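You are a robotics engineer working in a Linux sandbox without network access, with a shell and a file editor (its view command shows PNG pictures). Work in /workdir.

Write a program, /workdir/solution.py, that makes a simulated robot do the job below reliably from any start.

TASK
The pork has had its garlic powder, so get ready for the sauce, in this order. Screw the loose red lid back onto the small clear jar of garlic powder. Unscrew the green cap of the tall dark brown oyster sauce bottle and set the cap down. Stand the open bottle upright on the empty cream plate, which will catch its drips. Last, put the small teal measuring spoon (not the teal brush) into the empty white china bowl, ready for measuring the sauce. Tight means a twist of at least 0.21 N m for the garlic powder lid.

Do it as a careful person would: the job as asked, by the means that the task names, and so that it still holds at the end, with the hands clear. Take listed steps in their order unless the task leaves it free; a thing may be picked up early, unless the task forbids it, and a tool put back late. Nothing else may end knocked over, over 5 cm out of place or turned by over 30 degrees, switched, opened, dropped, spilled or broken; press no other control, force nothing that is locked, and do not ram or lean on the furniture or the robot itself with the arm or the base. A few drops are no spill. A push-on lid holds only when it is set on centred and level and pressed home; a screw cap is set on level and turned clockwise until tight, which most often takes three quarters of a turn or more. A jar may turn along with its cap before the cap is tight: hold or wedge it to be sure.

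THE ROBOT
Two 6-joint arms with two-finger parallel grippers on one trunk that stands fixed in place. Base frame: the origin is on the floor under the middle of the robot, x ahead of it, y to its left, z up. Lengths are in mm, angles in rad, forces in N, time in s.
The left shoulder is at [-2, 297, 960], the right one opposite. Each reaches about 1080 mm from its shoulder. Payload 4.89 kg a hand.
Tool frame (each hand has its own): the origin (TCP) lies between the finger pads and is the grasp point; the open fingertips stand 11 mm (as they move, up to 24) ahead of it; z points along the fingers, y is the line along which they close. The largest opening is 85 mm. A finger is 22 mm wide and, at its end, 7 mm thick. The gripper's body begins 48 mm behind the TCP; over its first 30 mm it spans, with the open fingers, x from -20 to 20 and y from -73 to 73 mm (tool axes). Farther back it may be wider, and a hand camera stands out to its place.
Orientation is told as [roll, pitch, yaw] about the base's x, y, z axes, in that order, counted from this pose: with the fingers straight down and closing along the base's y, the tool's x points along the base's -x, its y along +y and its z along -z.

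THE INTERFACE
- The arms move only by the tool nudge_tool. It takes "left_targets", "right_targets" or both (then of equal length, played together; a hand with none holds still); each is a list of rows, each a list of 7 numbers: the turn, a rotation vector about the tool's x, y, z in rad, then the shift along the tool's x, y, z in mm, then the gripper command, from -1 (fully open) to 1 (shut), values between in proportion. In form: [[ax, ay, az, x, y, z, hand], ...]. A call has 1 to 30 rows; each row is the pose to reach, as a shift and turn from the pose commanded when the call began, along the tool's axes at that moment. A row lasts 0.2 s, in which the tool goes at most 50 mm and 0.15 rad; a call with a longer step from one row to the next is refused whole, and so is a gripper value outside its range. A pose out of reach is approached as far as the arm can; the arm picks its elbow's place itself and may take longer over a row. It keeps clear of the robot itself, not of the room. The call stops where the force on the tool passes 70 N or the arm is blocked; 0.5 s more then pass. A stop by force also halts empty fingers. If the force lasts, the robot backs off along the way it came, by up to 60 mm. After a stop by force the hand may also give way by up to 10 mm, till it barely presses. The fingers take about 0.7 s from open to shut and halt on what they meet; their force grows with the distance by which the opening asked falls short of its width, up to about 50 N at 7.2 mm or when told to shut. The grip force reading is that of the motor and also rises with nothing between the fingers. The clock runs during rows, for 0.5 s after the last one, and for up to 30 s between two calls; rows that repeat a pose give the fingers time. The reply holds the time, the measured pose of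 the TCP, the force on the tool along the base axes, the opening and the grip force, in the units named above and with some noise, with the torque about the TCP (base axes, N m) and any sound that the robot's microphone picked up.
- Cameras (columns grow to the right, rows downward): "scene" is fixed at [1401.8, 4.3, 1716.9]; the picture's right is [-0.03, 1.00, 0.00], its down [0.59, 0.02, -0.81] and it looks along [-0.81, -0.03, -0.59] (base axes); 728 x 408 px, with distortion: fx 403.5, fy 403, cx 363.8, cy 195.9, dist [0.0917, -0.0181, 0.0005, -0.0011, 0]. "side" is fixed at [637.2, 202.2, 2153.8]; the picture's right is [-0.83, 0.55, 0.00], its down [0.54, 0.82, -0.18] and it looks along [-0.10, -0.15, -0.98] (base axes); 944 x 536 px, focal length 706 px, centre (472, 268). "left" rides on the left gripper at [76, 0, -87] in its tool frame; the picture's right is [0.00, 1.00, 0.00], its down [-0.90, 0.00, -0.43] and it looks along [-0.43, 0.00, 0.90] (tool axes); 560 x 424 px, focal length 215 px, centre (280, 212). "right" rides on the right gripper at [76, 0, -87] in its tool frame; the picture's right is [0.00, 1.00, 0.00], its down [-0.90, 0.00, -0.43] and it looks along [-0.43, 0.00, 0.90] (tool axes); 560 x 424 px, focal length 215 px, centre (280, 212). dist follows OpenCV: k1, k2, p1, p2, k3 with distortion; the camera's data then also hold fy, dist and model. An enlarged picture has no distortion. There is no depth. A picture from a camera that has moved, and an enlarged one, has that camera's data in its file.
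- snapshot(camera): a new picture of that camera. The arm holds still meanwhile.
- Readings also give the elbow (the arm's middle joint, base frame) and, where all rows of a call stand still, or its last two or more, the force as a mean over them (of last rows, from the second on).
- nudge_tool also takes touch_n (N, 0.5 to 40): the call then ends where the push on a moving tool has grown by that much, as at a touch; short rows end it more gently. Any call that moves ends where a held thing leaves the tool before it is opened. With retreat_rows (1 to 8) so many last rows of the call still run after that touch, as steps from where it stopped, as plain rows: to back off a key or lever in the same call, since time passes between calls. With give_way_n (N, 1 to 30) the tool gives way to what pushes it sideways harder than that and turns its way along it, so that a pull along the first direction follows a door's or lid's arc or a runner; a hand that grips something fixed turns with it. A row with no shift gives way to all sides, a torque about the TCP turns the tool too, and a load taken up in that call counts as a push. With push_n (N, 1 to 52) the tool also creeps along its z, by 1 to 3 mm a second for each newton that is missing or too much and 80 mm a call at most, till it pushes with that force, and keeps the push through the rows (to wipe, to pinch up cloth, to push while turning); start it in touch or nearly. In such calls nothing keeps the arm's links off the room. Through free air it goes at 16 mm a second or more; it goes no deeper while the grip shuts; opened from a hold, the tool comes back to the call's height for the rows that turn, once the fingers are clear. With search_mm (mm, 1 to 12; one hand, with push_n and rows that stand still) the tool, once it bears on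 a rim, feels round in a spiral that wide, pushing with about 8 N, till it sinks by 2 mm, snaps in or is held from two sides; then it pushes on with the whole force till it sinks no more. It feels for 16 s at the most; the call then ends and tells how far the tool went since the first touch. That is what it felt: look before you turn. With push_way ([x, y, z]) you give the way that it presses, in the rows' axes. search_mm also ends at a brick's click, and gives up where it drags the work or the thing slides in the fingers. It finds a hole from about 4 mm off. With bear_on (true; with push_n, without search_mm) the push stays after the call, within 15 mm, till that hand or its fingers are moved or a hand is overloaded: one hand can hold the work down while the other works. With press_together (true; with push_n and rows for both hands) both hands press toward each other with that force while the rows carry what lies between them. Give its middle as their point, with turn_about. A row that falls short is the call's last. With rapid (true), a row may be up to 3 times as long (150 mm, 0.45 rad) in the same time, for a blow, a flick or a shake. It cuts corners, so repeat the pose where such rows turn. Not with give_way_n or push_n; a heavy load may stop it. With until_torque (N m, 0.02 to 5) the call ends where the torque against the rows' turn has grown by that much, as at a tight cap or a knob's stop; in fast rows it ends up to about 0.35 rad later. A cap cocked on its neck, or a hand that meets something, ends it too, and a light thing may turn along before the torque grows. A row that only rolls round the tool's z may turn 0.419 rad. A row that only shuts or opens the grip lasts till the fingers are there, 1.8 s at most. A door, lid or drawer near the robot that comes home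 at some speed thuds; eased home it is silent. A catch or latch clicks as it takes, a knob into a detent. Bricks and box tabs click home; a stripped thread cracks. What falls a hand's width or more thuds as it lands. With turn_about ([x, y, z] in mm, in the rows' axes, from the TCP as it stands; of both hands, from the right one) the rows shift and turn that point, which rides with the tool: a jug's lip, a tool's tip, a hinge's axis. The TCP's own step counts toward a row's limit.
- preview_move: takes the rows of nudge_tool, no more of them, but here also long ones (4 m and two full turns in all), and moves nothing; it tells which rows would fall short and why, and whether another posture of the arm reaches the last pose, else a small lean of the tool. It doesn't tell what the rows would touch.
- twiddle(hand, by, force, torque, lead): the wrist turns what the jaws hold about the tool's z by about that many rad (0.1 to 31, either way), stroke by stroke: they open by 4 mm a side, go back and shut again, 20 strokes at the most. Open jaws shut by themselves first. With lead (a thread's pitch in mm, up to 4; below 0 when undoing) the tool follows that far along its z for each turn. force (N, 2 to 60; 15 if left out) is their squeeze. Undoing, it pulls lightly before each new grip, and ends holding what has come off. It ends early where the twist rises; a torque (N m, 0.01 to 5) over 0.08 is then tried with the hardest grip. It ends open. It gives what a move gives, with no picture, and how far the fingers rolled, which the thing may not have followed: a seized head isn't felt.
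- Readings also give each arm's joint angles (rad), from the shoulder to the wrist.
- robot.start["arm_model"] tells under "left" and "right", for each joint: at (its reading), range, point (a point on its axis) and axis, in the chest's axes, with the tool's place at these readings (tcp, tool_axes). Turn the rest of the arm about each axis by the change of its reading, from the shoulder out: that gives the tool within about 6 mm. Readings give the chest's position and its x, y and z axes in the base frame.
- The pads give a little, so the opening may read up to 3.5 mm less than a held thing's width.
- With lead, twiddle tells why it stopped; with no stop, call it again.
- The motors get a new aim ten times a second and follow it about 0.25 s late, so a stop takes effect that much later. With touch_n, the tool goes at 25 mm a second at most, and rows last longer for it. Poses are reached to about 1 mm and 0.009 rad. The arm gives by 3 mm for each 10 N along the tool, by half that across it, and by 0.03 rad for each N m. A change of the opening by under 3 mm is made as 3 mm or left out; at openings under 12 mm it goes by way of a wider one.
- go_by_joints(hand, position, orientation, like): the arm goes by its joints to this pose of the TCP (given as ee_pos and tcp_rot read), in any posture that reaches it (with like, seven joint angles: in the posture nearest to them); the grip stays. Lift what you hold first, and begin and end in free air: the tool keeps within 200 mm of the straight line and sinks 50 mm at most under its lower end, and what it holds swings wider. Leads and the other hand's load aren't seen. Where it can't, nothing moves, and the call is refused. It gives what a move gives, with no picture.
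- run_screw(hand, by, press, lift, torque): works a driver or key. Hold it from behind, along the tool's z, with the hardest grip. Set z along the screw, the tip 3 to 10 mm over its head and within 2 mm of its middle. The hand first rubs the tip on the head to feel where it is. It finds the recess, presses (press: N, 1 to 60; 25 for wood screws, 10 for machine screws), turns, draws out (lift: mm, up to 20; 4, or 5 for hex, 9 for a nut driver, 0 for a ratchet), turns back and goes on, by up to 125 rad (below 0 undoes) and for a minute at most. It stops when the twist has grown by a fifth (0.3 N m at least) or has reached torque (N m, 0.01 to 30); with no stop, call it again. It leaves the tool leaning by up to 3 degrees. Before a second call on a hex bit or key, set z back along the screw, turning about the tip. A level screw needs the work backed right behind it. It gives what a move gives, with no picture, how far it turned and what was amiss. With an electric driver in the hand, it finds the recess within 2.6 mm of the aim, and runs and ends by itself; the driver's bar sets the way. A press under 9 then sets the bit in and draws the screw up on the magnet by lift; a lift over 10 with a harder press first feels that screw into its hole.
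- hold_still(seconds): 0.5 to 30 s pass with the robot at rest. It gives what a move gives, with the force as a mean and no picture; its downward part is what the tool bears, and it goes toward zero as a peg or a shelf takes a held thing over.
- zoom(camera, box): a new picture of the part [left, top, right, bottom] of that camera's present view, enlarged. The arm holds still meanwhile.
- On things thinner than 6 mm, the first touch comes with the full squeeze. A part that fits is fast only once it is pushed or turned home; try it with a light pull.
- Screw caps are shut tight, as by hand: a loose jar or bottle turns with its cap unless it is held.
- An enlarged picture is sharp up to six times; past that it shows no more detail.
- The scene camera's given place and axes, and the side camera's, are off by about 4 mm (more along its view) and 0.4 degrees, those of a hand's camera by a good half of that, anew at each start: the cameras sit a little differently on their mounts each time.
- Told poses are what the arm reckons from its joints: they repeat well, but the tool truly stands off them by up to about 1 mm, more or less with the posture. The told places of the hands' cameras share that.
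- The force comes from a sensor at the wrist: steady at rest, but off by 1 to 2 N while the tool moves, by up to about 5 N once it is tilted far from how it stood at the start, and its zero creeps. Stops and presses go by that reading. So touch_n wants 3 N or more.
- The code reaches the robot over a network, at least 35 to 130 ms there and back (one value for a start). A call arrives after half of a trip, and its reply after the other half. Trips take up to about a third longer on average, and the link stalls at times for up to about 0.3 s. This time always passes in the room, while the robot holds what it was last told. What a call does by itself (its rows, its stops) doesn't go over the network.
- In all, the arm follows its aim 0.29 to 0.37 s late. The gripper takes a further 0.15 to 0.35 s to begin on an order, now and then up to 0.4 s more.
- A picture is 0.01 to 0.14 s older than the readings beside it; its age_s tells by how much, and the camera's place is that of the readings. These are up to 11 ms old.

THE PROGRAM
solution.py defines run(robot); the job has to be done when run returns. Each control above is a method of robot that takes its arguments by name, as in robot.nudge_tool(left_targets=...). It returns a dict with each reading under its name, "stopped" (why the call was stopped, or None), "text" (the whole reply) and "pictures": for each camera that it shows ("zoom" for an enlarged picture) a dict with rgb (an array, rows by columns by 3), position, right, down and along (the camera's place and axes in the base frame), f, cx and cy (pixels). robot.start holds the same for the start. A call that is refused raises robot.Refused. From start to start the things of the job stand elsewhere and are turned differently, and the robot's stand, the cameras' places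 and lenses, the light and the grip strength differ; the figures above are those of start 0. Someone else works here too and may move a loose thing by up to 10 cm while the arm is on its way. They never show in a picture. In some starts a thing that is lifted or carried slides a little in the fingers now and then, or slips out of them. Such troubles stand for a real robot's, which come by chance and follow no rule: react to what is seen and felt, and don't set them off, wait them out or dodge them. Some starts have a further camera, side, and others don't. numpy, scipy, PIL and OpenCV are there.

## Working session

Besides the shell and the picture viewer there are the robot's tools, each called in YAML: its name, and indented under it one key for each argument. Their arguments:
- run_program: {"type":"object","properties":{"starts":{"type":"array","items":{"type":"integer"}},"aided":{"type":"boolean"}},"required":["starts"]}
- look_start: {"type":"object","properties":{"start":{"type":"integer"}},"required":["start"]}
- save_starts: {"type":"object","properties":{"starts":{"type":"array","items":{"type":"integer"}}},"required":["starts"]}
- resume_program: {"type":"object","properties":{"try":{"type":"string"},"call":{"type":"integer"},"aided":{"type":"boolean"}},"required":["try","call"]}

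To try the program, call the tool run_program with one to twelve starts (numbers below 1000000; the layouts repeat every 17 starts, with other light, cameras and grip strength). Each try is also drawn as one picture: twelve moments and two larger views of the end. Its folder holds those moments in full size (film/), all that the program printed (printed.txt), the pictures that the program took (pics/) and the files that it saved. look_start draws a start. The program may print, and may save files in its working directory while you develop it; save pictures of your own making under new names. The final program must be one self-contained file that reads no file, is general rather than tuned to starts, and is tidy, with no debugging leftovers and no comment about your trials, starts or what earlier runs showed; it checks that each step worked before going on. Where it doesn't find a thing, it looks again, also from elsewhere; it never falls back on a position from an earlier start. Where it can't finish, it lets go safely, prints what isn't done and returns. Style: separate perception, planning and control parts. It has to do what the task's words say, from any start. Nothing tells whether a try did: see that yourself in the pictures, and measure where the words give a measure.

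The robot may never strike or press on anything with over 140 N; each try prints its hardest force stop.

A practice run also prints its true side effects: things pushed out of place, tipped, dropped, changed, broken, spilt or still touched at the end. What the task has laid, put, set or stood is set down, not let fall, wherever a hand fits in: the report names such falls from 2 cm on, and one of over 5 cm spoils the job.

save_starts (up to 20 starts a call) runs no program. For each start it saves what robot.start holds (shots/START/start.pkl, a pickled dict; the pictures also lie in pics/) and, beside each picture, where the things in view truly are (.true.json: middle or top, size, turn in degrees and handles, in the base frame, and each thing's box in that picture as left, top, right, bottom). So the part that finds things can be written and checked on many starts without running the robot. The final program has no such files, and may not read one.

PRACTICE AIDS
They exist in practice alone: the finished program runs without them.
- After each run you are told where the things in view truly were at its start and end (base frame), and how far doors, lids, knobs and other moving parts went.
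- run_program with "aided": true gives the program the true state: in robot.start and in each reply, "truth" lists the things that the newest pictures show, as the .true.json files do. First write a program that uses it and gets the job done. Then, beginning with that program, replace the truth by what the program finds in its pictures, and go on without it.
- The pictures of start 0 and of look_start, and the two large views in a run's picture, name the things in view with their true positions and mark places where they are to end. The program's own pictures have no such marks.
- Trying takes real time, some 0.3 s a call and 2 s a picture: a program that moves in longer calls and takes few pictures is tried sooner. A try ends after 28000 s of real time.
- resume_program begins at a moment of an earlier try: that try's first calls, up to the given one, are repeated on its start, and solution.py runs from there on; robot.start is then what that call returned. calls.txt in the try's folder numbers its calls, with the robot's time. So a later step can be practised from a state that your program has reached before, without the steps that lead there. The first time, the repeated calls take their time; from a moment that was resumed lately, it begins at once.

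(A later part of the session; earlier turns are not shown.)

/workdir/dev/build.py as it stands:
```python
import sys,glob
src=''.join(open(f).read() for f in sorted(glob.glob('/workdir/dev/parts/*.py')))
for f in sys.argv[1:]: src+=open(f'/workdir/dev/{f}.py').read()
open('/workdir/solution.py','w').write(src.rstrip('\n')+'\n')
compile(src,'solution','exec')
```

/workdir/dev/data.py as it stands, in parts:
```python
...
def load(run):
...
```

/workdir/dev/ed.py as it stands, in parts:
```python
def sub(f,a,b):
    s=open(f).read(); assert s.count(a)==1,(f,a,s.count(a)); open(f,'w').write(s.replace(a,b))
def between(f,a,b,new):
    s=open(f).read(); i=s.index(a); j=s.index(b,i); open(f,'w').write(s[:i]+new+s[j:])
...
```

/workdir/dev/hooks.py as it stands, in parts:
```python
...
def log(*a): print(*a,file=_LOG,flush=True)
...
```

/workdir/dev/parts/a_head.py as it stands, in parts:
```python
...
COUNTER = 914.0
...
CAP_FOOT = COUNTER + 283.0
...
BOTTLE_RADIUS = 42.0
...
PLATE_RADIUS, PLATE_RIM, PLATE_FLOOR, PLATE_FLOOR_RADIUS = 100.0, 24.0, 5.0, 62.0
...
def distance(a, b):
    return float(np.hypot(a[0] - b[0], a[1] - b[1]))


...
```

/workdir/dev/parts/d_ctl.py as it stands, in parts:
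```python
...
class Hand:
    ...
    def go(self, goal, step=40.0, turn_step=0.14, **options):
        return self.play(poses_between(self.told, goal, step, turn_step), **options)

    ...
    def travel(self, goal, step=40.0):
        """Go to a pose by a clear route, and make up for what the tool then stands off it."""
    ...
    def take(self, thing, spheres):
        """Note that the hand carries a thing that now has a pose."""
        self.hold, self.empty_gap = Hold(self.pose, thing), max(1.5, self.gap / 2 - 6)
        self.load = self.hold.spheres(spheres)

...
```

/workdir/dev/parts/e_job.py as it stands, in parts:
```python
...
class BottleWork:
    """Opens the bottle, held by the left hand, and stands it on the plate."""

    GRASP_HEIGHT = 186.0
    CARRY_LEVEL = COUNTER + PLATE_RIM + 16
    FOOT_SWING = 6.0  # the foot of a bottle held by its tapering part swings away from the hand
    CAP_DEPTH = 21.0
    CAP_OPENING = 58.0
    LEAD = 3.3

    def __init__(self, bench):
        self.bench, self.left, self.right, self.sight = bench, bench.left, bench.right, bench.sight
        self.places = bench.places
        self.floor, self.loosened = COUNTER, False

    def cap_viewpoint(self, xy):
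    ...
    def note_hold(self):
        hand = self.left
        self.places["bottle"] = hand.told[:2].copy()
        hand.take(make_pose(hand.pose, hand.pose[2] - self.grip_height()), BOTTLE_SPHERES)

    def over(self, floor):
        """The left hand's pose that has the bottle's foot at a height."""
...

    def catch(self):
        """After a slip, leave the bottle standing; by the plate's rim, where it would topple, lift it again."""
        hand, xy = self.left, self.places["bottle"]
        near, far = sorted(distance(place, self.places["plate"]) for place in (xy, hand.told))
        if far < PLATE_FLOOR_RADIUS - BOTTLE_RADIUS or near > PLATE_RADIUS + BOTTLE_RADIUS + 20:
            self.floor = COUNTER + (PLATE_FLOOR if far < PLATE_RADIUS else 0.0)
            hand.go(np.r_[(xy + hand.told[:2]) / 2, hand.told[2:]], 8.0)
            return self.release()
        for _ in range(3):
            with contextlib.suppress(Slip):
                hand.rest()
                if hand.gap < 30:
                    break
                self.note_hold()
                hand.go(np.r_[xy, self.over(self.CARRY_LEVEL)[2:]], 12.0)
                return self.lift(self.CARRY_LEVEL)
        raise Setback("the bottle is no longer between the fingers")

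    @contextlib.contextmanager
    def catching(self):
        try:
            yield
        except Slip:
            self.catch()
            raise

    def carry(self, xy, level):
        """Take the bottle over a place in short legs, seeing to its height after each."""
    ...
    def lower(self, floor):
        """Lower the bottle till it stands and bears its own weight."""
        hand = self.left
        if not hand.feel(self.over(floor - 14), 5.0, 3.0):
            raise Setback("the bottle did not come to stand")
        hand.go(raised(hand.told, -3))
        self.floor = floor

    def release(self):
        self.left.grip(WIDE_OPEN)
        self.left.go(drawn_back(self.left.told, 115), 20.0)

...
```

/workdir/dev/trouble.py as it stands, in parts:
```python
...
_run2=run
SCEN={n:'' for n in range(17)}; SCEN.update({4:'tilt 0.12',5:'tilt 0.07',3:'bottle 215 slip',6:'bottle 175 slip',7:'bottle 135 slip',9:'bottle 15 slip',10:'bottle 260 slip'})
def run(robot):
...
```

```bash
cd /workdir && ls runs | tail -14; grep -n "TROUBLE" runs/025_start126/log.txt; n=$(grep -n "TROUBLE" runs/025_start126/log.txt | head -1 | cut -d: -f1); sed -n "$((n-6)),$((n+45))p" runs/025_start126/log.txt | cut -c1-230
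```

```text
024_start87
024_start92
025_start120
025_start122
025_start123
025_start124
025_start125
025_start126
025_start127
025_start128
025_start129
025_start130
025_start85
025_start87
150:!! TROUBLE ['bottle', '135', 'slip'] 145.47068020106198 110.00222780000327
     truth oyster sauce bottle [605.0, 22.0, 1102.0] -> [632.0, 45.0, 1101.0] {'yaw': 139.0, 'tilt': 4}
  [101] t168.8 l n2 p[630.8 45.4 1143.5] r[-0.001 -1.121 -0.253] F[-4.0 -1.3 -15.2] T[0.07 -0.32 0.31] g67.7/56.0   
     truth oyster sauce bottle [632.0, 45.0, 1101.0] -> [659.0, 68.0, 1102.0] {'yaw': 139.0, 'tilt': 4}
  [102] t169.9 l n2 p[657.6 68.2 1143.9] r[-0.001 -1.121 -0.253] F[-4.1 -1.1 -15.3] T[0.03 -0.35 0.28] g67.7/55.6   
     truth oyster sauce bottle [659.0, 68.0, 1102.0] -> [686.0, 91.0, 1102.0] {'yaw': 139.0, 'tilt': 4}
  [103] t171.0 l n2 p[685.0 91.3 1143.9] r[-0.001 -1.121 -0.253] F[-4.8 -1.4 -15.6] T[0.03 -0.45 0.34] g67.7/55.1   
!! TROUBLE ['bottle', '135', 'slip'] 145.47068020106198 110.00222780000327
     truth oyster sauce bottle [686.0, 91.0, 1102.0] -> [701.0, 117.0, 1065.0] {'yaw': 150.0, 'tilt': 4}
     truth flowered plate [800.0, 180.0, 926.0] -> [803.0, 187.0, 948.0] {'yaw': 91.0, 'tilt': 25}
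  [104] t173.0 l n3 p[710.7 113.6 1149.0] r[0.004 -1.128 -0.26] F[-6.0 -3.2 -3.3] T[0.1 -0.4 0.39] g51.1/59.4  row 3 (left hand): the held thing left the tool 
!! SETBACK artificial
  [105] t174.5 l n4 p[710.6 113.3 1148.9] r[0.007 -1.127 -0.263] F[-5.8 -2.9 -2.0] T[0.1 -0.48 0.33] g51.1/59.9   
     truth oyster sauce bottle [701.0, 117.0, 1065.0] -> [639.0, 101.0, 1063.0] {'yaw': 154.0, 'tilt': 4}
     truth flowered plate [803.0, 187.0, 948.0] -> [812.0, 193.0, 926.0] {'yaw': 89.0, 'tilt': 0}
  [106] t177.2 l n5 p[682.8 91.1 1203.5] r[-0.012 -1.138 -0.249] F[-4.4 -1.3 -7.9] T[-0.1 -0.56 0.25] g40.3/43.1  row 5 (left hand): the held thing left the tool 
!! SETBACK what the left hand held has slipped out
  [107] t178.7 l n4 p[682.4 91.4 1203.7] r[-0.019 -1.141 -0.243] F[-5.0 -1.1 -10.1] T[-0.19 -0.64 0.24] g41.0/41.1   
     truth oyster sauce bottle [639.0, 101.0, 1063.0] -> [649.0, 100.0, 1076.0] {'yaw': 154.0, 'tilt': 2}
  [108] t179.8 l n2 p[687.0 89.8 1217.9] r[-0.007 -1.166 -0.257] F[-4.9 -0.2 -17.1] T[-0.22 -1.39 0.19] g41.0/40.5   
     truth oyster sauce bottle [649.0, 100.0, 1076.0] -> [656.0, 102.0, 1074.0] {'yaw': 153.0, 'tilt': 3}
  [109] t180.8 r n1 p[613.8 71.1 1304.5] r[0.011 -0.239 0.567] F[-21.6 -12.4 5.9] T[0.2 0.11 0.95] g85.7/0.1   
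  [110] t181.8 r n1 p[617.9 72.2 1303.0] r[0.016 -0.243 0.578] F[-28.5 -14.3 9.9] T[0.37 0.16 1.27] g85.7/0.0   
  [111] zoom right measure plate
## measure ('plate', None, 'sup', 0.0, 'truth', ([812., 193., 926.]), 'mount', ([-0.63, -0.05, -0.38]))
  [112] snapshot right search plate
  [113] snapshot scene search plate
  [114] snapshot side search plate
## search ('plate', ([815.04, 196.43]), ([812., 193., 926.]))
     truth oyster sauce bottle [657.0, 101.0, 1072.0] -> [659.0, 111.0, 1072.0] {'yaw': 152.0, 'tilt': 5}
  [115] t184.4 r n2 p[628.7 84.2 1304.0] r[0.019 -0.379 0.604] F[-42.0 -26.9 9.3] T[0.36 0.53 2.19] g86.0/0.8   
     truth oyster sauce bottle [659.0, 111.0, 1072.0] -> [660.0, 115.0, 1071.0] {'yaw': 153.0, 'tilt': 6}
  [116] t185.3 r n1 p[633.9 87.6 1302.7] r[0.023 -0.383 0.614] F[-48.5 -28.9 12.2] T[0.55 0.47 2.52] g86.0/3.5   
  [117] zoom right measure plate
## measure ('plate', ([811.59, 193.27, 914.  ,   0.  ,   0.  ,   0.  ]), 'sup', 0.49, 'truth', ([812., 193., 926.]), 'mount', ([-0.63, -0.05, -0.38]))
     truth oyster sauce bottle [660.0, 115.0, 1071.0] -> [682.0, 122.0, 1072.0] {'yaw': 152.0, 'tilt': 2}
  [118] t186.6 l n2 p[718.8 114.5 1212.0] r[-0.106 -1.117 -0.203] F[19.3 9.7 -29.3] T[-1.27 -0.12 -1.13] g40.3/40.9   
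     truth oyster sauce bottle [682.0, 122.0, 1072.0] -> [692.0, 144.0, 1078.0] {'yaw': 154.0, 'tilt': 4}
     truth flowered plate [812.0, 193.0, 926.0] -> [815.0, 195.0, 926.0] {'yaw': 87.0, 'tilt': 0}
  [119] t187.7 l n2 p[734.0 131.2 1220.0] r[-0.012 -1.16 -0.251] F[-6.9 -0.1 -19.2] T[-0.34 -1.6 0.26] g40.3/40.7   
     truth oyster sauce bottle [692.0, 144.0, 1078.0] -> [711.0, 164.0, 1077.0] {'yaw': 154.0, 'tilt': 6}
     truth flowered plate [815.0, 195.0, 926.0] -> [832.0, 202.0, 926.0] {'yaw': 83.0, 'tilt': 0}
  [120] t189.2 l n2 p[758.4 153.2 1220.6] r[-0.003 -1.138 -0.255] F[-4.4 -1.3 -14.6] T[-0.05 -1.09 0.32] g38.5/42.9   
     truth oyster sauce bottle [711.0, 164.0, 1077.0] -> [732.0, 184.0, 1077.0] {'yaw': 154.0, 'tilt': 7}
     truth flowered plate [832.0, 202.0, 926.0] -> [854.0, 210.0, 927.0] {'yaw': 78.0, 'tilt': 1}
  [121] t190.3 l n2 p[781.6 173.7 1221.1] r[-0.018 -1.129 -0.243] F[-5.9 -2.4 -14.1] T[-0.13 -0.86 0.47] g38.5/42.2   
     truth oyster sauce bottle [732.0, 184.0, 1077.0] -> [753.0, 205.0, 1077.0] {'yaw': 154.0, 'tilt': 8}
     truth flowered plate [854.0, 210.0, 927.0] -> [873.0, 224.0, 931.0] {'yaw': 75.0, 'tilt': 4}
  [122] t191.4 l n2 p[806.0 194.6 1220.3] r[-0.021 -1.124 -0.237] F[-7.4 -1.8 -16.3] T[-0.22 -0.73 0.41] g38.5/42.8   
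  [123] zoom right measure plate
## measure ('plate', None, 'sup', 0.07, 'truth', ([873., 224., 931.]), 'mount', ([-0.63, -0.05, -0.38]))
!! SETBACK the plate is no longer where it was
  [124] t192.9 r n3 p[576.8 47.6 1292.2] r[0.002 -0.246 0.546] F[0.2 0.1 -0.5] T[-0.03 0.02 0.02] g85.3/0.0   
```

```bash
cd /workdir && cat dev/ed.py dev/seg.sh; python3 - <<'E'
import json,glob,numpy as np
for n in range(17):
    U={}
    for f in glob.glob(f'/workdir/shots/{n}/pics/*.true.json'):
        for x in json.load(open(f))['things']: U[x['name']]=x
    b,p=U['oyster sauce bottle']['centre'],U['flowered plate']['centre']
    print(n,b,p,round(np.hypot(b[0]-p[0],b[1]-p[1])),U['garlic powder jar']['centre'],U['garlic powder lid']['centre'],U['teal measuring spoon']['centre'])
E
```

```text
def sub(f,a,b):
    s=open(f).read(); assert s.count(a)==1,(f,a,s.count(a)); open(f,'w').write(s.replace(a,b))
def between(f,a,b,new):
    s=open(f).read(); i=s.index(a); j=s.index(b,i); open(f,'w').write(s[:i]+new+s[j:])
A,B,C,D,E=('/workdir/dev/parts/'+n+'.py' for n in('a_head','b_see','c_plan','d_ctl','e_job'))
#!/bin/bash
echo == $1; grep -v "egg roll" /workdir/runs/$1/log.txt | awk -v a="[$2]" -v b="[$3]" 'index($0,a){f=1} index($0,b){f=0} f' | grep -v snapshot | cut -c1-${4:-230} | sed -e "s/'mount.*//" -e 's/truth oyster sauce//' -e 's/truth garlic powder//' -e 's/(right hand)//' -e 's/(left hand)//'Traceback (most recent call last):
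  File "<stdin>", line 7, in <module>
KeyError: 'garlic powder lid'
```

```bash
cd /workdir && python3 - <<'E'
import json,glob,numpy as np
for n in range(17):
    U={}
    for f in glob.glob(f'/workdir/shots/{n}/pics/*.true.json'):
        for x in json.load(open(f))['things']: U[x['name']]=x
    b,p=U['oyster sauce bottle']['centre'],U['flowered plate']['centre']
    g=lambda k:U.get(k,{}).get('centre')
    print(n,b,p,round(np.hypot(b[0]-p[0],b[1]-p[1])),g('garlic powder jar'),g('garlic powder lid'),g('teal measuring spoon'))
E
```

```text
0 [469.0, 41.0, 1061.0] [750.0, 230.0, 926.0] 339 [485.0, -65.0, 970.0] None [854.0, -283.0, 917.0]
1 [432.0, 15.0, 1061.0] [700.0, 180.0, 926.0] 315 [435.0, -115.0, 970.0] None [788.0, -178.0, 917.0]
2 [544.0, -17.0, 1061.0] [750.0, 130.0, 926.0] 253 [517.0, -116.0, 970.0] None [857.0, -357.0, 917.0]
3 [541.0, 46.0, 1061.0] [750.0, 180.0, 926.0] 248 [496.0, -72.0, 970.0] None [875.0, -309.0, 917.0]
4 [467.0, 47.0, 1061.0] [700.0, 180.0, 926.0] 268 [441.0, -76.0, 970.0] None [817.0, -381.0, 917.0]
5 [490.0, 51.0, 1061.0] [700.0, 180.0, 926.0] 246 [487.0, -66.0, 970.0] None [785.0, -318.0, 917.0]
6 [570.0, 90.0, 1061.0] [750.0, 230.0, 926.0] 228 [456.0, 60.0, 970.0] None [809.0, -294.0, 917.0]
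7 [618.0, 68.0, 1061.0] [800.0, 180.0, 926.0] 214 [494.0, -41.0, 970.0] None [925.0, -284.0, 917.0]
8 [496.0, 53.0, 1061.0] [750.0, 180.0, 926.0] 284 [540.0, -65.0, 970.0] None [809.0, -388.0, 917.0]
9 [545.0, 97.0, 1061.0] [750.0, 230.0, 926.0] 244 [505.0, -6.0, 970.0] None [813.0, -224.0, 917.0]
10 [571.0, 51.0, 1061.0] [750.0, 180.0, 926.0] 221 [468.0, -55.0, 970.0] None [837.0, -384.0, 917.0]
11 [573.0, 66.0, 1061.0] [750.0, 180.0, 926.0] 211 [464.0, -44.0, 970.0] None [855.0, -370.0, 917.0]
12 [468.0, 50.0, 1061.0] [700.0, 230.0, 926.0] 294 [435.0, -65.0, 970.0] None [763.0, -263.0, 917.0]
13 [585.0, 51.0, 1061.0] [800.0, 180.0, 926.0] 251 [557.0, -65.0, 970.0] None [964.0, -324.0, 917.0]
14 [620.0, 40.0, 1061.0] [800.0, 180.0, 926.0] 228 [545.0, -55.0, 970.0] None [890.0, -293.0, 917.0]
15 [539.0, 67.0, 1061.0] [750.0, 230.0, 926.0] 267 [485.0, -65.0, 970.0] None [858.0, -246.0, 917.0]
16 [570.0, 90.0, 1061.0] [750.0, 230.0, 926.0] 228 [445.0, 9.0, 970.0] None [805.0, -301.0, 917.0]
```

```bash
cd /workdir/dev && python3 - <<'E'
from ed import *
sub(E,"""    CAP_DEPTH = 21.0
""","""    OFF_PLATE = PLATE_RADIUS + BOTTLE_RADIUS + 20
    CAP_DEPTH = 21.0
""")
sub(E,"self.floor, self.loosened = COUNTER, False","self.floor, self.refuge, self.loosened = COUNTER, None, False")
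sub(E,"""        self.places["bottle"] = hand.told[:2].copy()
        hand.take(""","""        self.places["bottle"] = hand.told[:2].copy()
        if self.refuge is None or distance(hand.told, self.places["plate"]) > self.OFF_PLATE:
            self.refuge = self.places["bottle"]
        hand.take(""")
between(E,"    def catch(self):","    @contextlib.contextmanager",'''    def catch(self):
        """After a slip, leave the bottle standing on level ground, to be taken anew."""
        hand, xy = self.left, self.places["bottle"]
        near, far = sorted(distance(place, self.places["plate"]) for place in (xy, hand.told))
        on_plate = far < PLATE_FLOOR_RADIUS - BOTTLE_RADIUS
        if on_plate or near > self.OFF_PLATE:
            self.floor = COUNTER + PLATE_FLOOR * on_plate
            hand.go(np.r_[(xy + hand.told[:2]) / 2, hand.told[2:]], 8.0)
            self.release()
        else:
            self.lift_off_rim()

    def lift_off_rim(self):
        """Hoist the bottle off the plate's rim, by its neck if need be, and stand it on the counter again."""
        hand = self.left
        self.right.travel(self.bench.LOOKOUTS[2])
        for xy in (hand.told[:2].copy(), self.refuge):
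            for _ in range(3):
                with contextlib.suppress(Slip):
                    hand.go(np.r_[xy, CAP_FOOT + PLATE_RIM + 25, hand.told[3:]], 12.0)
                    break
        self.places["bottle"] = self.refuge
        self.lower(COUNTER)
        self.release()
        hand.travel(self.bench.PARK)

''')
s=open('trouble.py').read()
a=s.index("SCEN.update("); b=s.index("\n",a)
s=s[:a]+"SCEN.update({0:'bottle 150 slip',1:'bottle 135 slip',2:'bottle 120 slip',3:'bottle 100 slip',4:'bottle 80 slip',5:'bottle 60 slip',6:'bottle 45 slip',7:'bottle 135 slip',8:'bottle 110 slip',9:'bottle 70 slip'})"+s[b:]
open('trouble.py','w').write(s)
E
cd /workdir && python3 dev/build.py hooks dev_run trouble && python3 -c "print([n%17 for n in range(136,146)])"
```

```text
[0, 1, 2, 3, 4, 5, 6, 7, 8, 9]
```

run_program:
  starts: [136,137,138,139,140,141,142,126,144,145]
  aided: true

```text
start 136: the program ran to its end; ended at 311 s after 175 calls; force stops 0; side effects: none; picture: runs/026_start136/film.png
truly, at the start (base frame, mm): garlic powder jar middle [485.0, -65.0, 970.0], turned 105.0 degrees; oyster sauce bottle middle [469.0, 41.0, 1061.0], turned -1.0 degrees; flowered plate middle [750.0, 230.0, 926.0], turned 90.0 degrees; teal measuring spoon middle [854.0, -282.0, 917.0], turned 1.0 degrees; white bowl middle [825.0, 10.0, 957.0], turned 90.0 degrees; oyster sauce cap middle [469.0, 41.0, 1204.0], turned -1.0 degrees
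truly, at the end (base frame, mm): garlic powder jar middle [486.0, -66.0, 970.0], turned 108.0 degrees; oyster sauce bottle middle [745.0, 227.0, 1066.0], turned -4.0 degrees; flowered plate middle [750.0, 230.0, 926.0], turned 90.0 degrees; teal measuring spoon middle [827.0, 9.0, 948.0], turned 39.0 degrees; white bowl middle [825.0, 10.0, 957.0], turned 90.0 degrees; garlic powder lid middle [486.0, -66.0, 1021.0], turned -27.0 degrees; frosted glass bowl middle [624.0, -330.0, 992.0], turned 90.0 degrees; oyster sauce cap middle [657.0, -13.0, 921.0], turned -115.0 degrees; cutting board middle [566.0, -322.0, 922.0], turned 99.0 degrees
truly, parts that move: kitchen scale tare button slides from 0 (shut) to 2 (open) mm: -0 at the start, -0 to -0 on the way, -0 at the end
scenario ['bottle', '150', 'slip'] (np.float64(0.0), 0)
!! [107] artificial
calls 175 t 310.6

start 137: the program ran to its end; ended at 301 s after 186 calls; force stops 0; side effects: none; picture: runs/026_start137/film.png
truly, at the start (base frame, mm): garlic powder jar middle [435.0, -115.0, 970.0], turned 105.0 degrees; oyster sauce bottle middle [432.0, 15.0, 1061.0], turned 94.0 degrees; flowered plate middle [700.0, 180.0, 926.0], turned 90.0 degrees; teal measuring spoon middle [788.0, -177.0, 917.0], turned 3.0 degrees; white bowl middle [775.0, -40.0, 957.0], turned 90.0 degrees; oyster sauce cap middle [432.0, 15.0, 1204.0], turned 94.0 degrees; frosted glass bowl middle [574.0, -380.0, 992.0], turned 90.0 degrees
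truly, at the end (base frame, mm): garlic powder jar middle [435.0, -114.0, 970.0], turned 106.0 degrees; oyster sauce bottle middle [504.0, 103.0, 1061.0], turned 93.0 degrees; flowered plate middle [719.0, 195.0, 926.0], turned 81.0 degrees; teal measuring spoon middle [788.0, -177.0, 917.0], turned 3.0 degrees; white bowl middle [775.0, -40.0, 957.0], turned 90.0 degrees; garlic powder lid middle [435.0, -114.0, 1021.0], turned -67.0 degrees; oyster sauce cap middle [606.0, -58.0, 921.0], turned -23.0 degrees; frosted glass bowl middle [574.0, -380.0, 992.0], turned 90.0 degrees
scenario ['bottle', '135', 'slip'] (np.float64(0.0), 1)
!! [99] artificial
!! [102] what the left hand held has slipped out
!! [123] what the left hand held has slipped out
!! [138] what the left hand held has slipped out
!! [153] what the left hand held has slipped out
!! [167] what the left hand held has slipped out
!! [181] what the left hand held has slipped out
Not done: standing the bottle on the plate; putting the spoon into the bowl (what the left hand held has slipped out).
calls 186 t 300.7

start 138: the program ran to its end; ended at 318 s after 198 calls; force stops 0; side effects: none; picture: runs/026_start138/film.png
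truly, at the start (base frame, mm): garlic powder jar middle [517.0, -116.0, 970.0], turned -85.0 degrees; oyster sauce bottle middle [544.0, -17.0, 1061.0], turned 101.0 degrees; flowered plate middle [750.0, 130.0, 926.0], turned 90.0 degrees; teal measuring spoon middle [856.0, -357.0, 917.0], turned -96.0 degrees; white bowl middle [825.0, -90.0, 957.0], turned 90.0 degrees; oyster sauce cap middle [544.0, -17.0, 1204.0], turned 101.0 degrees
truly, at the end (base frame, mm): garlic powder jar middle [518.0, -114.0, 970.0], turned -83.0 degrees; oyster sauce bottle middle [771.0, 135.0, 1066.0], turned 113.0 degrees; flowered plate middle [769.0, 139.0, 926.0], turned 83.0 degrees; teal measuring spoon middle [824.0, -90.0, 949.0], turned -102.0 degrees; white bowl middle [825.0, -91.0, 957.0], turned 90.0 degrees; garlic powder lid middle [518.0, -114.0, 1021.0], turned -75.0 degrees; oyster sauce cap middle [659.0, -108.0, 921.0], turned 13.0 degrees; frosted glass bowl middle [624.0, -430.0, 992.0], turned 90.0 degrees
truly, parts that move: kitchen scale tare button slides from 0 (shut) to 2 (open) mm: -0 at the start, -0 to -0 on the way, -0 at the end
scenario ['bottle', '120', 'slip'] (np.float64(0.0), 2)
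!! [118] artificial
!! [140] what the left hand held has slipped out
calls 198 t 318.4

start 139: the program ran to its end; ended at 296 s after 180 calls; force stops 0; side effects: none; picture: runs/026_start139/film.png
truly, at the start (base frame, mm): garlic powder jar middle [496.0, -72.0, 970.0], turned -167.0 degrees; oyster sauce bottle middle [541.0, 46.0, 1061.0], turned 25.0 degrees; flowered plate middle [750.0, 180.0, 926.0], turned 90.0 degrees; teal measuring spoon middle [875.0, -309.0, 917.0], turned -115.0 degrees; white bowl middle [825.0, -40.0, 957.0], turned 90.0 degrees; oyster sauce cap middle [541.0, 46.0, 1204.0], turned 25.0 degrees
truly, at the end (base frame, mm): garlic powder jar middle [497.0, -70.0, 970.0], turned -164.0 degrees; oyster sauce bottle middle [751.0, 193.0, 1066.0], turned 32.0 degrees; flowered plate middle [752.0, 187.0, 926.0], turned 91.0 degrees; teal measuring spoon middle [825.0, -39.0, 947.0], turned -116.0 degrees; white bowl middle [825.0, -40.0, 957.0], turned 90.0 degrees; garlic powder lid middle [497.0, -70.0, 1021.0], turned -41.0 degrees; oyster sauce cap middle [659.0, -58.0, 921.0], turned -85.0 degrees; frosted glass bowl middle [624.0, -380.0, 992.0], turned 90.0 degrees
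truly, parts that move: kitchen scale tare button slides from 0 (shut) to 2 (open) mm: -0 at the start, -0 to -0 on the way, -0 at the end
scenario ['bottle', '100', 'slip'] (np.float64(0.0), 3)
!! [102] artificial
!! [124] what the left hand held has slipped out
calls 180 t 296.0

start 140: the program ran to its end; ended at 299 s after 161 calls; force stops 0; side effects: none; picture: runs/026_start140/film.png
truly, at the start (base frame, mm): garlic powder jar middle [441.0, -76.0, 970.0], turned 75.0 degrees; oyster sauce bottle middle [467.0, 47.0, 1061.0], turned 155.0 degrees; flowered plate middle [700.0, 180.0, 926.0], turned 90.0 degrees; teal measuring spoon middle [817.0, -381.0, 917.0], turned -84.0 degrees; white bowl middle [775.0, -40.0, 957.0], turned 90.0 degrees; oyster sauce cap middle [467.0, 47.0, 1204.0], turned 155.0 degrees; frosted glass bowl middle [574.0, -380.0, 992.0], turned 90.0 degrees
truly, at the end (base frame, mm): garlic powder jar middle [442.0, -76.0, 970.0], turned 77.0 degrees; oyster sauce bottle middle [694.0, 189.0, 1066.0], turned 157.0 degrees; flowered plate middle [701.0, 187.0, 926.0], turned 91.0 degrees; teal measuring spoon middle [772.0, -38.0, 948.0], turned -113.0 degrees; white bowl middle [775.0, -40.0, 957.0], turned 90.0 degrees; garlic powder lid middle [442.0, -76.0, 1021.0], turned -56.0 degrees; oyster sauce cap middle [611.0, -60.0, 921.0], turned 39.0 degrees; frosted glass bowl middle [574.0, -380.0, 992.0], turned 90.0 degrees
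truly, parts that move: kitchen scale tare button slides from 0 (shut) to 2 (open) mm: -0 at the start, -0 to -0 on the way, -0 at the end
scenario ['bottle', '80', 'slip'] (np.float64(0.0), 4)
!! [101] artificial
calls 161 t 299.1

start 141: the program ran to its end; ended at 356 s after 198 calls; force stops 0; side effects: none; picture: runs/026_start141/film.png
truly, at the start (base frame, mm): garlic powder jar middle [487.0, -66.0, 970.0], turned 12.0 degrees; oyster sauce bottle middle [490.0, 51.0, 1061.0], turned -148.0 degrees; flowered plate middle [700.0, 180.0, 926.0], turned 90.0 degrees; teal measuring spoon middle [785.0, -318.0, 917.0], turned 142.0 degrees; white bowl middle [775.0, -40.0, 957.0], turned 90.0 degrees; oyster sauce cap middle [490.0, 51.0, 1204.0], turned -148.0 degrees
truly, at the end (base frame, mm): garlic powder jar middle [488.0, -66.0, 970.0], turned 13.0 degrees; oyster sauce bottle middle [700.0, 183.0, 1066.0], turned -126.0 degrees; flowered plate middle [701.0, 182.0, 926.0], turned 90.0 degrees; teal measuring spoon middle [776.0, -39.0, 948.0], turned 147.0 degrees; white bowl middle [775.0, -40.0, 957.0], turned 90.0 degrees; garlic powder lid middle [488.0, -66.0, 1021.0], turned -74.0 degrees; oyster sauce cap middle [608.0, -59.0, 921.0], turned 119.0 degrees; frosted glass bowl middle [574.0, -380.0, 992.0], turned 90.0 degrees
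truly, parts that move: kitchen scale tare button slides from 0 (shut) to 2 (open) mm: -0 at the start, -0 to -0 on the way, -0 at the end
scenario ['bottle', '60', 'slip'] (np.float64(0.0), 5)
!! [99] what the left hand held has slipped out
!! [114] what the left hand held has slipped out
!! [134] artificial
!! [137] what the left hand held has slipped out
calls 198 t 355.6

start 142: the program ran to its end; ended at 300 s after 179 calls; force stops 0; side effects: none; picture: runs/026_start142/film.png
truly, at the start (base frame, mm): garlic powder jar middle [456.0, 60.0, 970.0], turned -146.0 degrees; oyster sauce bottle middle [570.0, 90.0, 1061.0], turned 90.0 degrees; flowered plate middle [750.0, 230.0, 926.0], turned 90.0 degrees; teal measuring spoon middle [809.0, -294.0, 917.0], turned -93.0 degrees; white bowl middle [825.0, 10.0, 957.0], turned 90.0 degrees; oyster sauce cap middle [570.0, 90.0, 1204.0], turned 90.0 degrees
truly, at the end (base frame, mm): garlic powder jar middle [458.0, 61.0, 970.0], turned -144.0 degrees; oyster sauce bottle middle [758.0, 228.0, 1066.0], turned 85.0 degrees; flowered plate middle [754.0, 236.0, 926.0], turned 91.0 degrees; teal measuring spoon middle [808.0, 9.0, 952.0], turned -3.0 degrees; white bowl middle [825.0, 10.0, 957.0], turned 90.0 degrees; garlic powder lid middle [458.0, 61.0, 1021.0], turned -108.0 degrees; frosted glass bowl middle [624.0, -330.0, 992.0], turned 90.0 degrees; oyster sauce cap middle [658.0, -10.0, 921.0], turned -23.0 degrees; cutting board middle [566.0, -322.0, 922.0], turned 99.0 degrees
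scenario ['bottle', '45', 'slip'] (np.float64(0.0), 6)
!! [114] artificial
calls 179 t 299.9

start 126: the program ran to its end; ended at 283 s after 170 calls; force stops 0; side effects: none; picture: runs/026_start126/film.png
truly, at the start (base frame, mm): garlic powder jar middle [494.0, -41.0, 970.0], turned -134.0 degrees; oyster sauce bottle middle [618.0, 68.0, 1061.0], turned 139.0 degrees; flowered plate middle [800.0, 180.0, 926.0], turned 90.0 degrees; teal measuring spoon middle [925.0, -284.0, 917.0], turned 96.0 degrees; white bowl middle [875.0, -40.0, 957.0], turned 90.0 degrees; oyster sauce cap middle [618.0, 68.0, 1204.0], turned 139.0 degrees
truly, at the end (base frame, mm): garlic powder jar middle [496.0, -40.0, 970.0], turned -133.0 degrees; oyster sauce bottle middle [802.0, 187.0, 1066.0], turned 152.0 degrees; flowered plate middle [811.0, 188.0, 926.0], turned 85.0 degrees; teal measuring spoon middle [880.0, -45.0, 952.0], turned 139.0 degrees; white bowl middle [875.0, -40.0, 957.0], turned 90.0 degrees; garlic powder lid middle [496.0, -40.0, 1021.0], turned -92.0 degrees; oyster sauce cap middle [716.0, -55.0, 921.0], turned 27.0 degrees; frosted glass bowl middle [674.0, -380.0, 992.0], turned 90.0 degrees
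truly, parts that move: kitchen scale tare button slides from 0 (shut) to 2 (open) mm: -0 at the start, -0 to -0 on the way, -0 at the end
scenario ['bottle', '135', 'slip'] (np.float64(0.0), 7)
!! [102] artificial
!! [105] what the left hand held has slipped out
calls 170 t 282.9

start 144: the program ran to its end; ended at 302 s after 168 calls; force stops 0; side effects: none; picture: runs/026_start144/film.png
truly, at the start (base frame, mm): garlic powder jar middle [540.0, -65.0, 970.0], turned 131.0 degrees; oyster sauce bottle middle [496.0, 53.0, 1061.0], turned 82.0 degrees; flowered plate middle [750.0, 180.0, 926.0], turned 90.0 degrees; teal measuring spoon middle [809.0, -388.0, 917.0], turned -105.0 degrees; white bowl middle [825.0, -40.0, 957.0], turned 90.0 degrees; oyster sauce cap middle [496.0, 53.0, 1204.0], turned 82.0 degrees
truly, at the end (base frame, mm): garlic powder jar middle [542.0, -64.0, 970.0], turned 133.0 degrees; oyster sauce bottle middle [768.0, 188.0, 1066.0], turned 100.0 degrees; flowered plate middle [775.0, 189.0, 926.0], turned 85.0 degrees; teal measuring spoon middle [828.0, -37.0, 948.0], turned 8.0 degrees; white bowl middle [828.0, -33.0, 957.0], turned 87.0 degrees; garlic powder lid middle [542.0, -64.0, 1021.0], turned 92.0 degrees; oyster sauce cap middle [666.0, -57.0, 921.0], turned -14.0 degrees; frosted glass bowl middle [624.0, -380.0, 992.0], turned 90.0 degrees
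truly, parts that move: kitchen scale tare button slides from 0 (shut) to 2 (open) mm: -0 at the start, -0 to -0 on the way, -0 at the end
scenario ['bottle', '110', 'slip'] (np.float64(0.0), 8)
!! [101] artificial
calls 168 t 301.6

start 145: the program ran to its end; ended at 294 s after 169 calls; force stops 0; side effects: none; picture: runs/026_start145/film.png
truly, at the start (base frame, mm): garlic powder jar middle [505.0, -6.0, 970.0], turned -9.0 degrees; oyster sauce bottle middle [545.0, 97.0, 1061.0], turned -12.0 degrees; flowered plate middle [750.0, 230.0, 926.0], turned 90.0 degrees; teal measuring spoon middle [813.0, -224.0, 917.0], turned -84.0 degrees; white bowl middle [825.0, 10.0, 957.0], turned 90.0 degrees; oyster sauce cap middle [545.0, 97.0, 1204.0], turned -12.0 degrees
truly, at the end (base frame, mm): garlic powder jar middle [506.0, -5.0, 970.0], turned -8.0 degrees; oyster sauce bottle middle [757.0, 230.0, 1066.0], turned -15.0 degrees; flowered plate middle [751.0, 232.0, 926.0], turned 90.0 degrees; teal measuring spoon middle [812.0, 16.0, 954.0], turned -25.0 degrees; white bowl middle [825.0, 10.0, 957.0], turned 90.0 degrees; garlic powder lid middle [506.0, -6.0, 1021.0], turned -66.0 degrees; frosted glass bowl middle [624.0, -330.0, 992.0], turned 90.0 degrees; oyster sauce cap middle [659.0, -9.0, 921.0], turned -129.0 degrees; cutting board middle [566.0, -322.0, 922.0], turned 99.0 degrees
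truly, parts that move: kitchen scale tare button slides from 0 (shut) to 2 (open) mm: -0 at the start, -0 to -0 on the way, -0 at the end
scenario ['bottle', '70', 'slip'] (np.float64(0.0), 9)
!! [105] artificial
calls 169 t 294.4
```

```bash
cd /workdir && dev/seg.sh 026_start137 86 156 200 | grep -v " r n" | cut -c1-210
```

```text
== 026_start137
## set_down [605.62 -58.62]
  [90] zoom right measure cap
## measure ('cap', ([605.91, -58.05, 914.  ,   0.  ,   0.  ,   0.  ]), 'sup', 0.95, 'truth', ([606., -58., 921.]), 
  [92] zoom right measure plate
## measure ('plate', ([699.55, 180.14, 914.  ,   0.  ,   0.  ,   0.  ]), 'sup', 0.94, 'truth', ([700., 180., 926.]), 
      bottle [431.0, 14.0, 1061.0] -> [431.0, 14.0, 1104.0] {'yaw': 95.0, 'tilt': 0}
  [93] t160.7 l n4 p[431.7 14.0 1144.6] r[-0.002 -1.131 -0.48] F[-0.9 -1.8 -14.9] T[0.01 -0.17 0.21] g67.2/58.8   
      bottle [431.0, 14.0, 1104.0] -> [461.0, 33.0, 1103.0] {'yaw': 95.0, 'tilt': 0}
  [94] t161.7 l n2 p[461.0 32.4 1144.5] r[-0.002 -1.131 -0.478] F[-1.9 -1.4 -15.2] T[-0.02 -0.24 0.25] g67.2/58.1   
      bottle [461.0, 33.0, 1103.0] -> [490.0, 52.0, 1104.0] {'yaw': 95.0, 'tilt': 0}
  [95] t162.8 l n2 p[490.3 51.5 1145.0] r[-0.002 -1.131 -0.48] F[-1.5 -1.6 -14.6] T[0.0 -0.15 0.23] g67.2/57.7   
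      bottle [490.0, 52.0, 1104.0] -> [520.0, 70.0, 1103.0] {'yaw': 95.0, 'tilt': 0}
  [96] t163.9 l n2 p[520.0 69.7 1144.5] r[-0.003 -1.131 -0.478] F[-1.6 -1.7 -15.1] T[-0.02 -0.23 0.29] g67.2/57.4   
      bottle [520.0, 70.0, 1103.0] -> [548.0, 89.0, 1104.0] {'yaw': 95.0, 'tilt': 0}
  [97] t164.9 l n2 p[549.0 88.2 1144.8] r[-0.003 -1.131 -0.478] F[-1.4 -1.9 -14.7] T[0.05 -0.2 0.27] g67.2/57.5   
      bottle [548.0, 89.0, 1104.0] -> [578.0, 108.0, 1104.0] {'yaw': 95.0, 'tilt': 0}
  [98] t166.1 l n2 p[577.7 107.2 1145.0] r[-0.003 -1.129 -0.476] F[-1.9 -1.8 -14.5] T[0.04 -0.2 0.3] g67.2/58.0   
!! TROUBLE ['bottle', '135', 'slip'] 141.69710111292426 107.07090313351299
      bottle [578.0, 108.0, 1104.0] -> [595.0, 118.0, 1065.0] {'yaw': 95.0, 'tilt': 10}
     truth flowered plate [700.0, 180.0, 926.0] -> [702.0, 182.0, 926.0] {'yaw': 90.0, 'tilt': 0}
  [99] t168.1 l n3 p[606.4 125.7 1150.9] r[-0.015 -1.14 -0.469] F[-3.7 -3.9 5.9] T[-0.19 0.0 0.31] g52.4/63.1   
!! SETBACK artificial
      bottle [595.0, 118.0, 1065.0] -> [584.0, 137.0, 1061.0] {'yaw': 99.0, 'tilt': 1}
     truth flowered plate [702.0, 182.0, 926.0] -> [719.0, 195.0, 926.0] {'yaw': 81.0, 'tilt': 0}
  [102] t173.6 l n9 p[607.5 125.5 1190.0] r[0.014 -1.153 -0.494] F[-1.6 -0.9 -5.2] T[0.04 -0.55 0.16] g36.9/51.4  row 5 : the held thing left the tool 
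!! SETBACK what the left hand held has slipped out
      bottle [584.0, 137.0, 1061.0] -> [580.0, 140.0, 1118.0] {'yaw': 99.0, 'tilt': 2}
  [103] t175.3 l n5 p[606.7 127.3 1246.2] r[0.006 -1.149 -0.489] F[-0.6 -1.4 -14.8] T[-0.16 -0.53 0.15] g37.2/50.7   
      bottle [580.0, 140.0, 1118.0] -> [522.0, 102.0, 1118.0] {'yaw': 99.0, 'tilt': 2}
  [104] t177.2 l n6 p[549.0 89.8 1246.9] r[0.007 -1.147 -0.488] F[-1.3 -1.0 -14.9] T[-0.18 -0.64 0.17] g37.2/50.9   
      bottle [522.0, 102.0, 1118.0] -> [521.0, 102.0, 1062.0] {'yaw': 99.0, 'tilt': 2}
  [105] t181.9 l n26 p[548.5 90.1 1190.8] r[0.003 -1.147 -0.487] F[-0.9 -2.1 -13.2] T[-0.2 -0.64 0.26] g37.2/50.9 {'touch_n': 5.0} row 21 : touch 
  [106] t182.8 l n1 p[547.5 90.3 1190.6] r[0.005 -1.15 -0.488] F[-0.9 -2.0 -5.6] T[-0.17 -0.58 0.24] g37.2/50.9   
  [107] t185.1 l n1 p[546.4 90.7 1192.3] r[0.01 -1.154 -0.492] F[-3.2 -0.7 2.6] T[0.11 -0.01 0.19] g85.2/0.1   
  [108] t187.0 l n6 p[455.2 138.2 1234.8] r[-0.007 -1.148 -0.477] F[-0.6 -2.1 -0.9] T[0.06 -0.14 0.25] g85.2/0.1   
  [109] t190.1 l n12 p[381.2 380.5 1331.6] r[-0.003 0.007 0.0] F[-0.4 -0.3 0.4] T[0.01 -0.08 0.0] g85.2/0.1   
  [110] t191.0 l n1 p[380.4 380.3 1330.0] r[-0.002 0.011 0.0] F[-0.5 -0.3 0.3] T[0.05 -0.08 0.0] g85.2/0.0   
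## find_band (([498.3 , 103.48]), ([ 517.,  103., 1061.]))
  [116] t197.2 l n11 p[400.5 130.9 1146.9] r[0.0 -1.119 -0.276] F[-0.8 -0.9 0.4] T[0.05 -0.02 0.15] g85.2/0.1   
  [117] t198.0 l n1 p[403.0 130.5 1146.6] r[0.0 -1.119 -0.276] F[-1.2 -1.6 0.1] T[0.08 -0.11 0.23] g85.2/0.2   
  [118] t203.3 l n23 p[498.5 102.8 1098.9] r[0.0 -1.119 -0.276] F[-0.8 -1.0 0.1] T[0.03 -0.07 0.14] g85.2/0.0 {'touch_n': 6.0}  
      bottle [517.0, 103.0, 1061.0] -> [517.0, 99.0, 1062.0] {'yaw': 99.0, 'tilt': 1}
  [119] t205.6 l n1 p[497.9 104.2 1100.7] r[0.0 -1.122 -0.271] F[-0.8 2.1 4.1] T[0.09 -0.16 0.24] g65.6/62.7   
  [122] zoom right measure plate
## measure ('plate', ([718.25, 194.86, 914.  ,   0.  ,   0.  ,   0.  ]), 'sup', 0.78, 'truth', ([719., 195., 926.]), 
      bottle [517.0, 99.0, 1062.0] -> [517.0, 98.0, 1063.0] {'yaw': 99.0, 'tilt': 3}
  [123] t210.8 l n4 p[498.0 103.6 1143.4] r[-0.012 -1.121 -0.267] F[-4.2 -1.6 4.3] T[-0.08 -0.09 0.18] g51.6/52.3  row 4 : the held thing left the tool 
!! SETBACK what the left hand held has slipped out
  [124] t211.7 l n1 p[497.6 103.5 1143.3] r[-0.008 -1.121 -0.269] F[-3.6 -1.9 4.1] T[-0.11 -0.15 0.17] g51.6/63.3   
      bottle [517.0, 98.0, 1063.0] -> [509.0, 100.0, 1061.0] {'yaw': 99.0, 'tilt': 0}
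  [125] t213.9 l n1 p[497.1 103.6 1143.3] r[-0.008 -1.122 -0.269] F[-1.2 -1.4 -0.2] T[0.07 -0.13 0.19] g85.2/0.0   
  [126] t215.8 l n6 p[399.4 131.6 1190.3] r[-0.005 -1.11 -0.274] F[-0.1 -1.0 -0.2] T[0.04 -0.04 0.07] g85.2/0.1   
## find_band (([492.3 , 101.48]), ([ 509.,  100., 1061.]))
  [132] t220.4 l n2 p[397.1 128.5 1144.9] r[0.007 -1.119 -0.285] F[-0.7 -1.5 0.5] T[0.08 0.0 0.21] g85.2/0.2   
  [133] t221.3 l n1 p[396.9 129.5 1145.8] r[0.007 -1.117 -0.285] F[-0.5 -1.2 0.3] T[0.05 -0.01 0.13] g85.2/0.0   
  [134] t226.6 l n23 p[492.4 102.3 1098.4] r[0.007 -1.117 -0.283] F[-1.2 -1.3 -0.1] T[0.03 -0.11 0.17] g85.2/0.1 {'touch_n': 6.0}  
  [135] t228.7 l n1 p[492.0 103.3 1099.0] r[0.009 -1.119 -0.286] F[-1.5 1.9 2.2] T[0.05 -0.02 0.18] g66.8/62.8   
  [137] zoom right measure plate
## measure ('plate', ([717.75, 194.89, 914.  ,   0.  ,   0.  ,   0.  ]), 'sup', 0.74, 'truth', ([719., 195., 926.]), 
      bottle [509.0, 98.0, 1061.0] -> [532.0, 93.0, 1066.0] {'yaw': 99.0, 'tilt': 12}
  [138] t231.9 l n4 p[491.6 102.7 1131.1] r[0.002 -1.121 -0.288] F[-2.3 -1.5 1.8] T[0.07 -0.12 0.22] g0.0/34.6  row 4 : the held thing left the tool 
!! SETBACK what the left hand held has slipped out
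  [139] t232.7 l n1 p[492.4 102.0 1130.0] r[0.003 -1.119 -0.29] F[-2.3 -1.6 1.8] T[0.08 -0.06 0.24] g0.0/54.2   
      bottle [533.0, 92.0, 1066.0] -> [502.0, 103.0, 1061.0] {'yaw': 98.0, 'tilt': 0}
  [140] t234.6 l n1 p[493.0 102.1 1129.7] r[0.003 -1.117 -0.29] F[-1.5 -1.3 -0.2] T[0.05 -0.12 0.19] g85.2/0.0   
  [141] t236.5 l n6 p[393.2 130.7 1179.4] r[0.003 -1.119 -0.29] F[-0.6 -1.9 0.0] T[0.1 -0.08 0.22] g85.2/0.1   
## find_band (([486.3 , 103.48]), ([ 503.,  102., 1061.]))
  [147] t240.1 l n1 p[391.3 131.2 1145.7] r[-0.002 -1.131 -0.286] F[-0.9 -1.3 1.4] T[0.1 0.09 0.18] g85.2/0.0   
  [148] t240.9 l n1 p[391.3 131.0 1146.7] r[0.0 -1.131 -0.286] F[-1.4 -1.4 1.1] T[0.09 0.02 0.22] g85.2/0.1   
  [149] t246.0 l n22 p[486.6 103.0 1099.8] r[0.0 -1.129 -0.286] F[-1.1 -1.8 0.4] T[0.09 -0.05 0.25] g85.2/0.0 {'touch_n': 6.0}  
  [150] t248.1 l n1 p[486.1 104.4 1101.0] r[0.002 -1.133 -0.279] F[-1.6 1.4 2.0] T[0.09 -0.18 0.25] g66.4/62.6   
  [152] zoom right measure plate
## measure ('plate', ([718.4 , 194.93, 914.  ,   0.  ,   0.  ,   0.  ]), 'sup', 0.86, 'truth', ([719., 195., 926.]), 
      bottle [503.0, 100.0, 1062.0] -> [506.0, 98.0, 1062.0] {'yaw': 99.0, 'tilt': 2}
  [153] t252.2 l n4 p[485.2 104.1 1141.5] r[0.0 -1.128 -0.281] F[-3.0 -0.1 2.4] T[0.06 -0.09 0.21] g52.0/64.0  row 4 : the held thing left the tool 
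!! SETBACK what the left hand held has slipped out
  [154] t253.0 l n1 p[485.4 104.0 1141.5] r[0.0 -1.128 -0.281] F[-3.1 -0.2 2.8] T[0.12 -0.05 0.23] g52.0/63.4   
      bottle [507.0, 98.0, 1062.0] -> [502.0, 103.0, 1061.0] {'yaw': 98.0, 'tilt': 0}
  [155] t255.3 l n1 p[485.1 103.9 1141.6] r[0.01 -1.126 -0.286] F[-0.9 -1.7 -0.1] T[0.1 -0.1 0.19] g85.2/0.2   
```

```bash
cd /workdir && python3 - <<'E'
import glob,re,numpy as np,os
for d in sorted(glob.glob('runs/02[3-6]_*')):
    if not os.path.exists(d+'/log.txt'): continue
    L=open(d+'/log.txt').read().split('\n')
    out=[]
    for l in L:
        if l.startswith('## find_band'):
            v=[float(x) for x in re.findall(r'-?\d+\.?\d*',l)]
            if len(v)>=5: out.append((round(v[0]-v[2]),round(v[1]-v[3])))
            else: out.append(None)
    side=any('snapshot side' in l for l in L)
    if len(out)>1: print(d[5:],'side' if side else '    ',out)
E
```

```text
024_start87 side [(0, 1), (0, -1)]
025_start120 side [(0, 1), (0, -1)]
025_start122 side [(0, 0), (1, 1)]
025_start126 side [(3, 4), (-13, 0)]
025_start129 side [(3, 1), (7, 0)]
025_start87 side [(-1, 0), (0, 1)]
026_start126 side [(4, 5), (4, 5)]
026_start136 side [(1, -7), (2, -8)]
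026_start137 side [(-19, 0), (-17, 1), (-17, 1), (-18, 0), (-17, 1)]
026_start138 side [(3, 6), (1, 2), (-3, -3)]
026_start139 side [(-2, 3), (-4, 4), (-4, 2)]
026_start140 side [(-1, 0), (1, -2)]
026_start141 side [(-3, -3), (-2, -1), (-2, -4), (-2, -3)]
026_start142 side [(2, -2), (0, -3)]
026_start144 side [(3, 4), (5, 4)]
026_start145 side [(-2, -4), (-1, -4)]
```

```bash
cd /workdir && cat dev/t_shot.py dev/t_band.py dev/data.py | head -120; grep -n "snapshot" runs/026_start137/log.txt | sed -n '10,22p'
```

```text
from env import *
# usage: run call[,call..]
ims=[]
for a in sys.argv[1:]:
    r,calls=a.split(':'); S=load(glob.glob(f'/workdir/runs/{r}*')[0])
    for c in calls.split(','):
        ims+=[rgb(s)['rgb'][...,::-1] for s in S if s['call']==int(c)]
mont(ims,'../view/m.png',min(len(ims),3),460)
from env import *
P,M,pose=pickle.load(open('tuned.pkl','rb'))
zs=np.arange(930,1200,3.); rs=np.arange(18,46,1.5); acc=np.zeros((len(zs),len(rs))); n=np.zeros_like(acc)
for r in RUNS:
    S=load(r); T=S[-1]['truth']; c=np.array(T[TN['cap']]['centre'][:2])
    for s in S:
        if s['tag'] in('survey','park','cap_far','jar_scene','lid_wide'):
            v=view(s); a=bearing(v.position[:2]-c)
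            for da in(-1.1,-.6,0,.6,1.1):
                pts=np.concatenate([np.broadcast_to(c+rs[None,:,None]*heading(a+da),(len(zs),len(rs),2)),np.broadcast_to(zs[:,None,None],(len(zs),len(rs),1))],2)
                g=v.sample(greenness,v.project(pts,M[r] if s['src']=='right' else None)); acc+=np.nan_to_num(g)>15; n+=np.isfinite(g)
q=acc/np.maximum(n,1)
for z,row in zip(zs,q):
    if row.max()>0.5: print(z,rs[row.argmax()],row.max().round(2), [float(x) for x in rs[row>row.max()-.04][[0,-1]]])
import pickle,glob,cv2,numpy as np,os
def load(run):
    S=pickle.load(open(f'{run}/shots.pkl','rb'))
    files=[f for f in sorted(glob.glob(f'{run}/pics/*.png')) if not os.path.basename(f).startswith('000_')]
    k=0
    for s in S:
        if s['call']==0: s['file']=f'{run}/pics/000_{s["cam"]}.png'
        else:
            s['file']=files[k] if k<len(files) else None; k+=1
        s['run']=run
    return S
def rgb(s):
    if 'rgb' not in s: s=dict(s); s['rgb']=cv2.imread(s['file'])[:,:,::-1].copy()
    return s
80:  [60] snapshot side watch 
109:  [84] snapshot scene set_down 
159:  [113] snapshot right measure plate
160:  [114] snapshot scene measure plate
161:  [115] snapshot side measure plate
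181:  [129] snapshot right measure plate
182:  [130] snapshot scene measure plate
183:  [131] snapshot side measure plate
201:  [144] snapshot right measure plate
202:  [145] snapshot scene measure plate
203:  [146] snapshot side measure plate
220:  [158] snapshot right measure plate
221:  [159] snapshot scene measure plate
```

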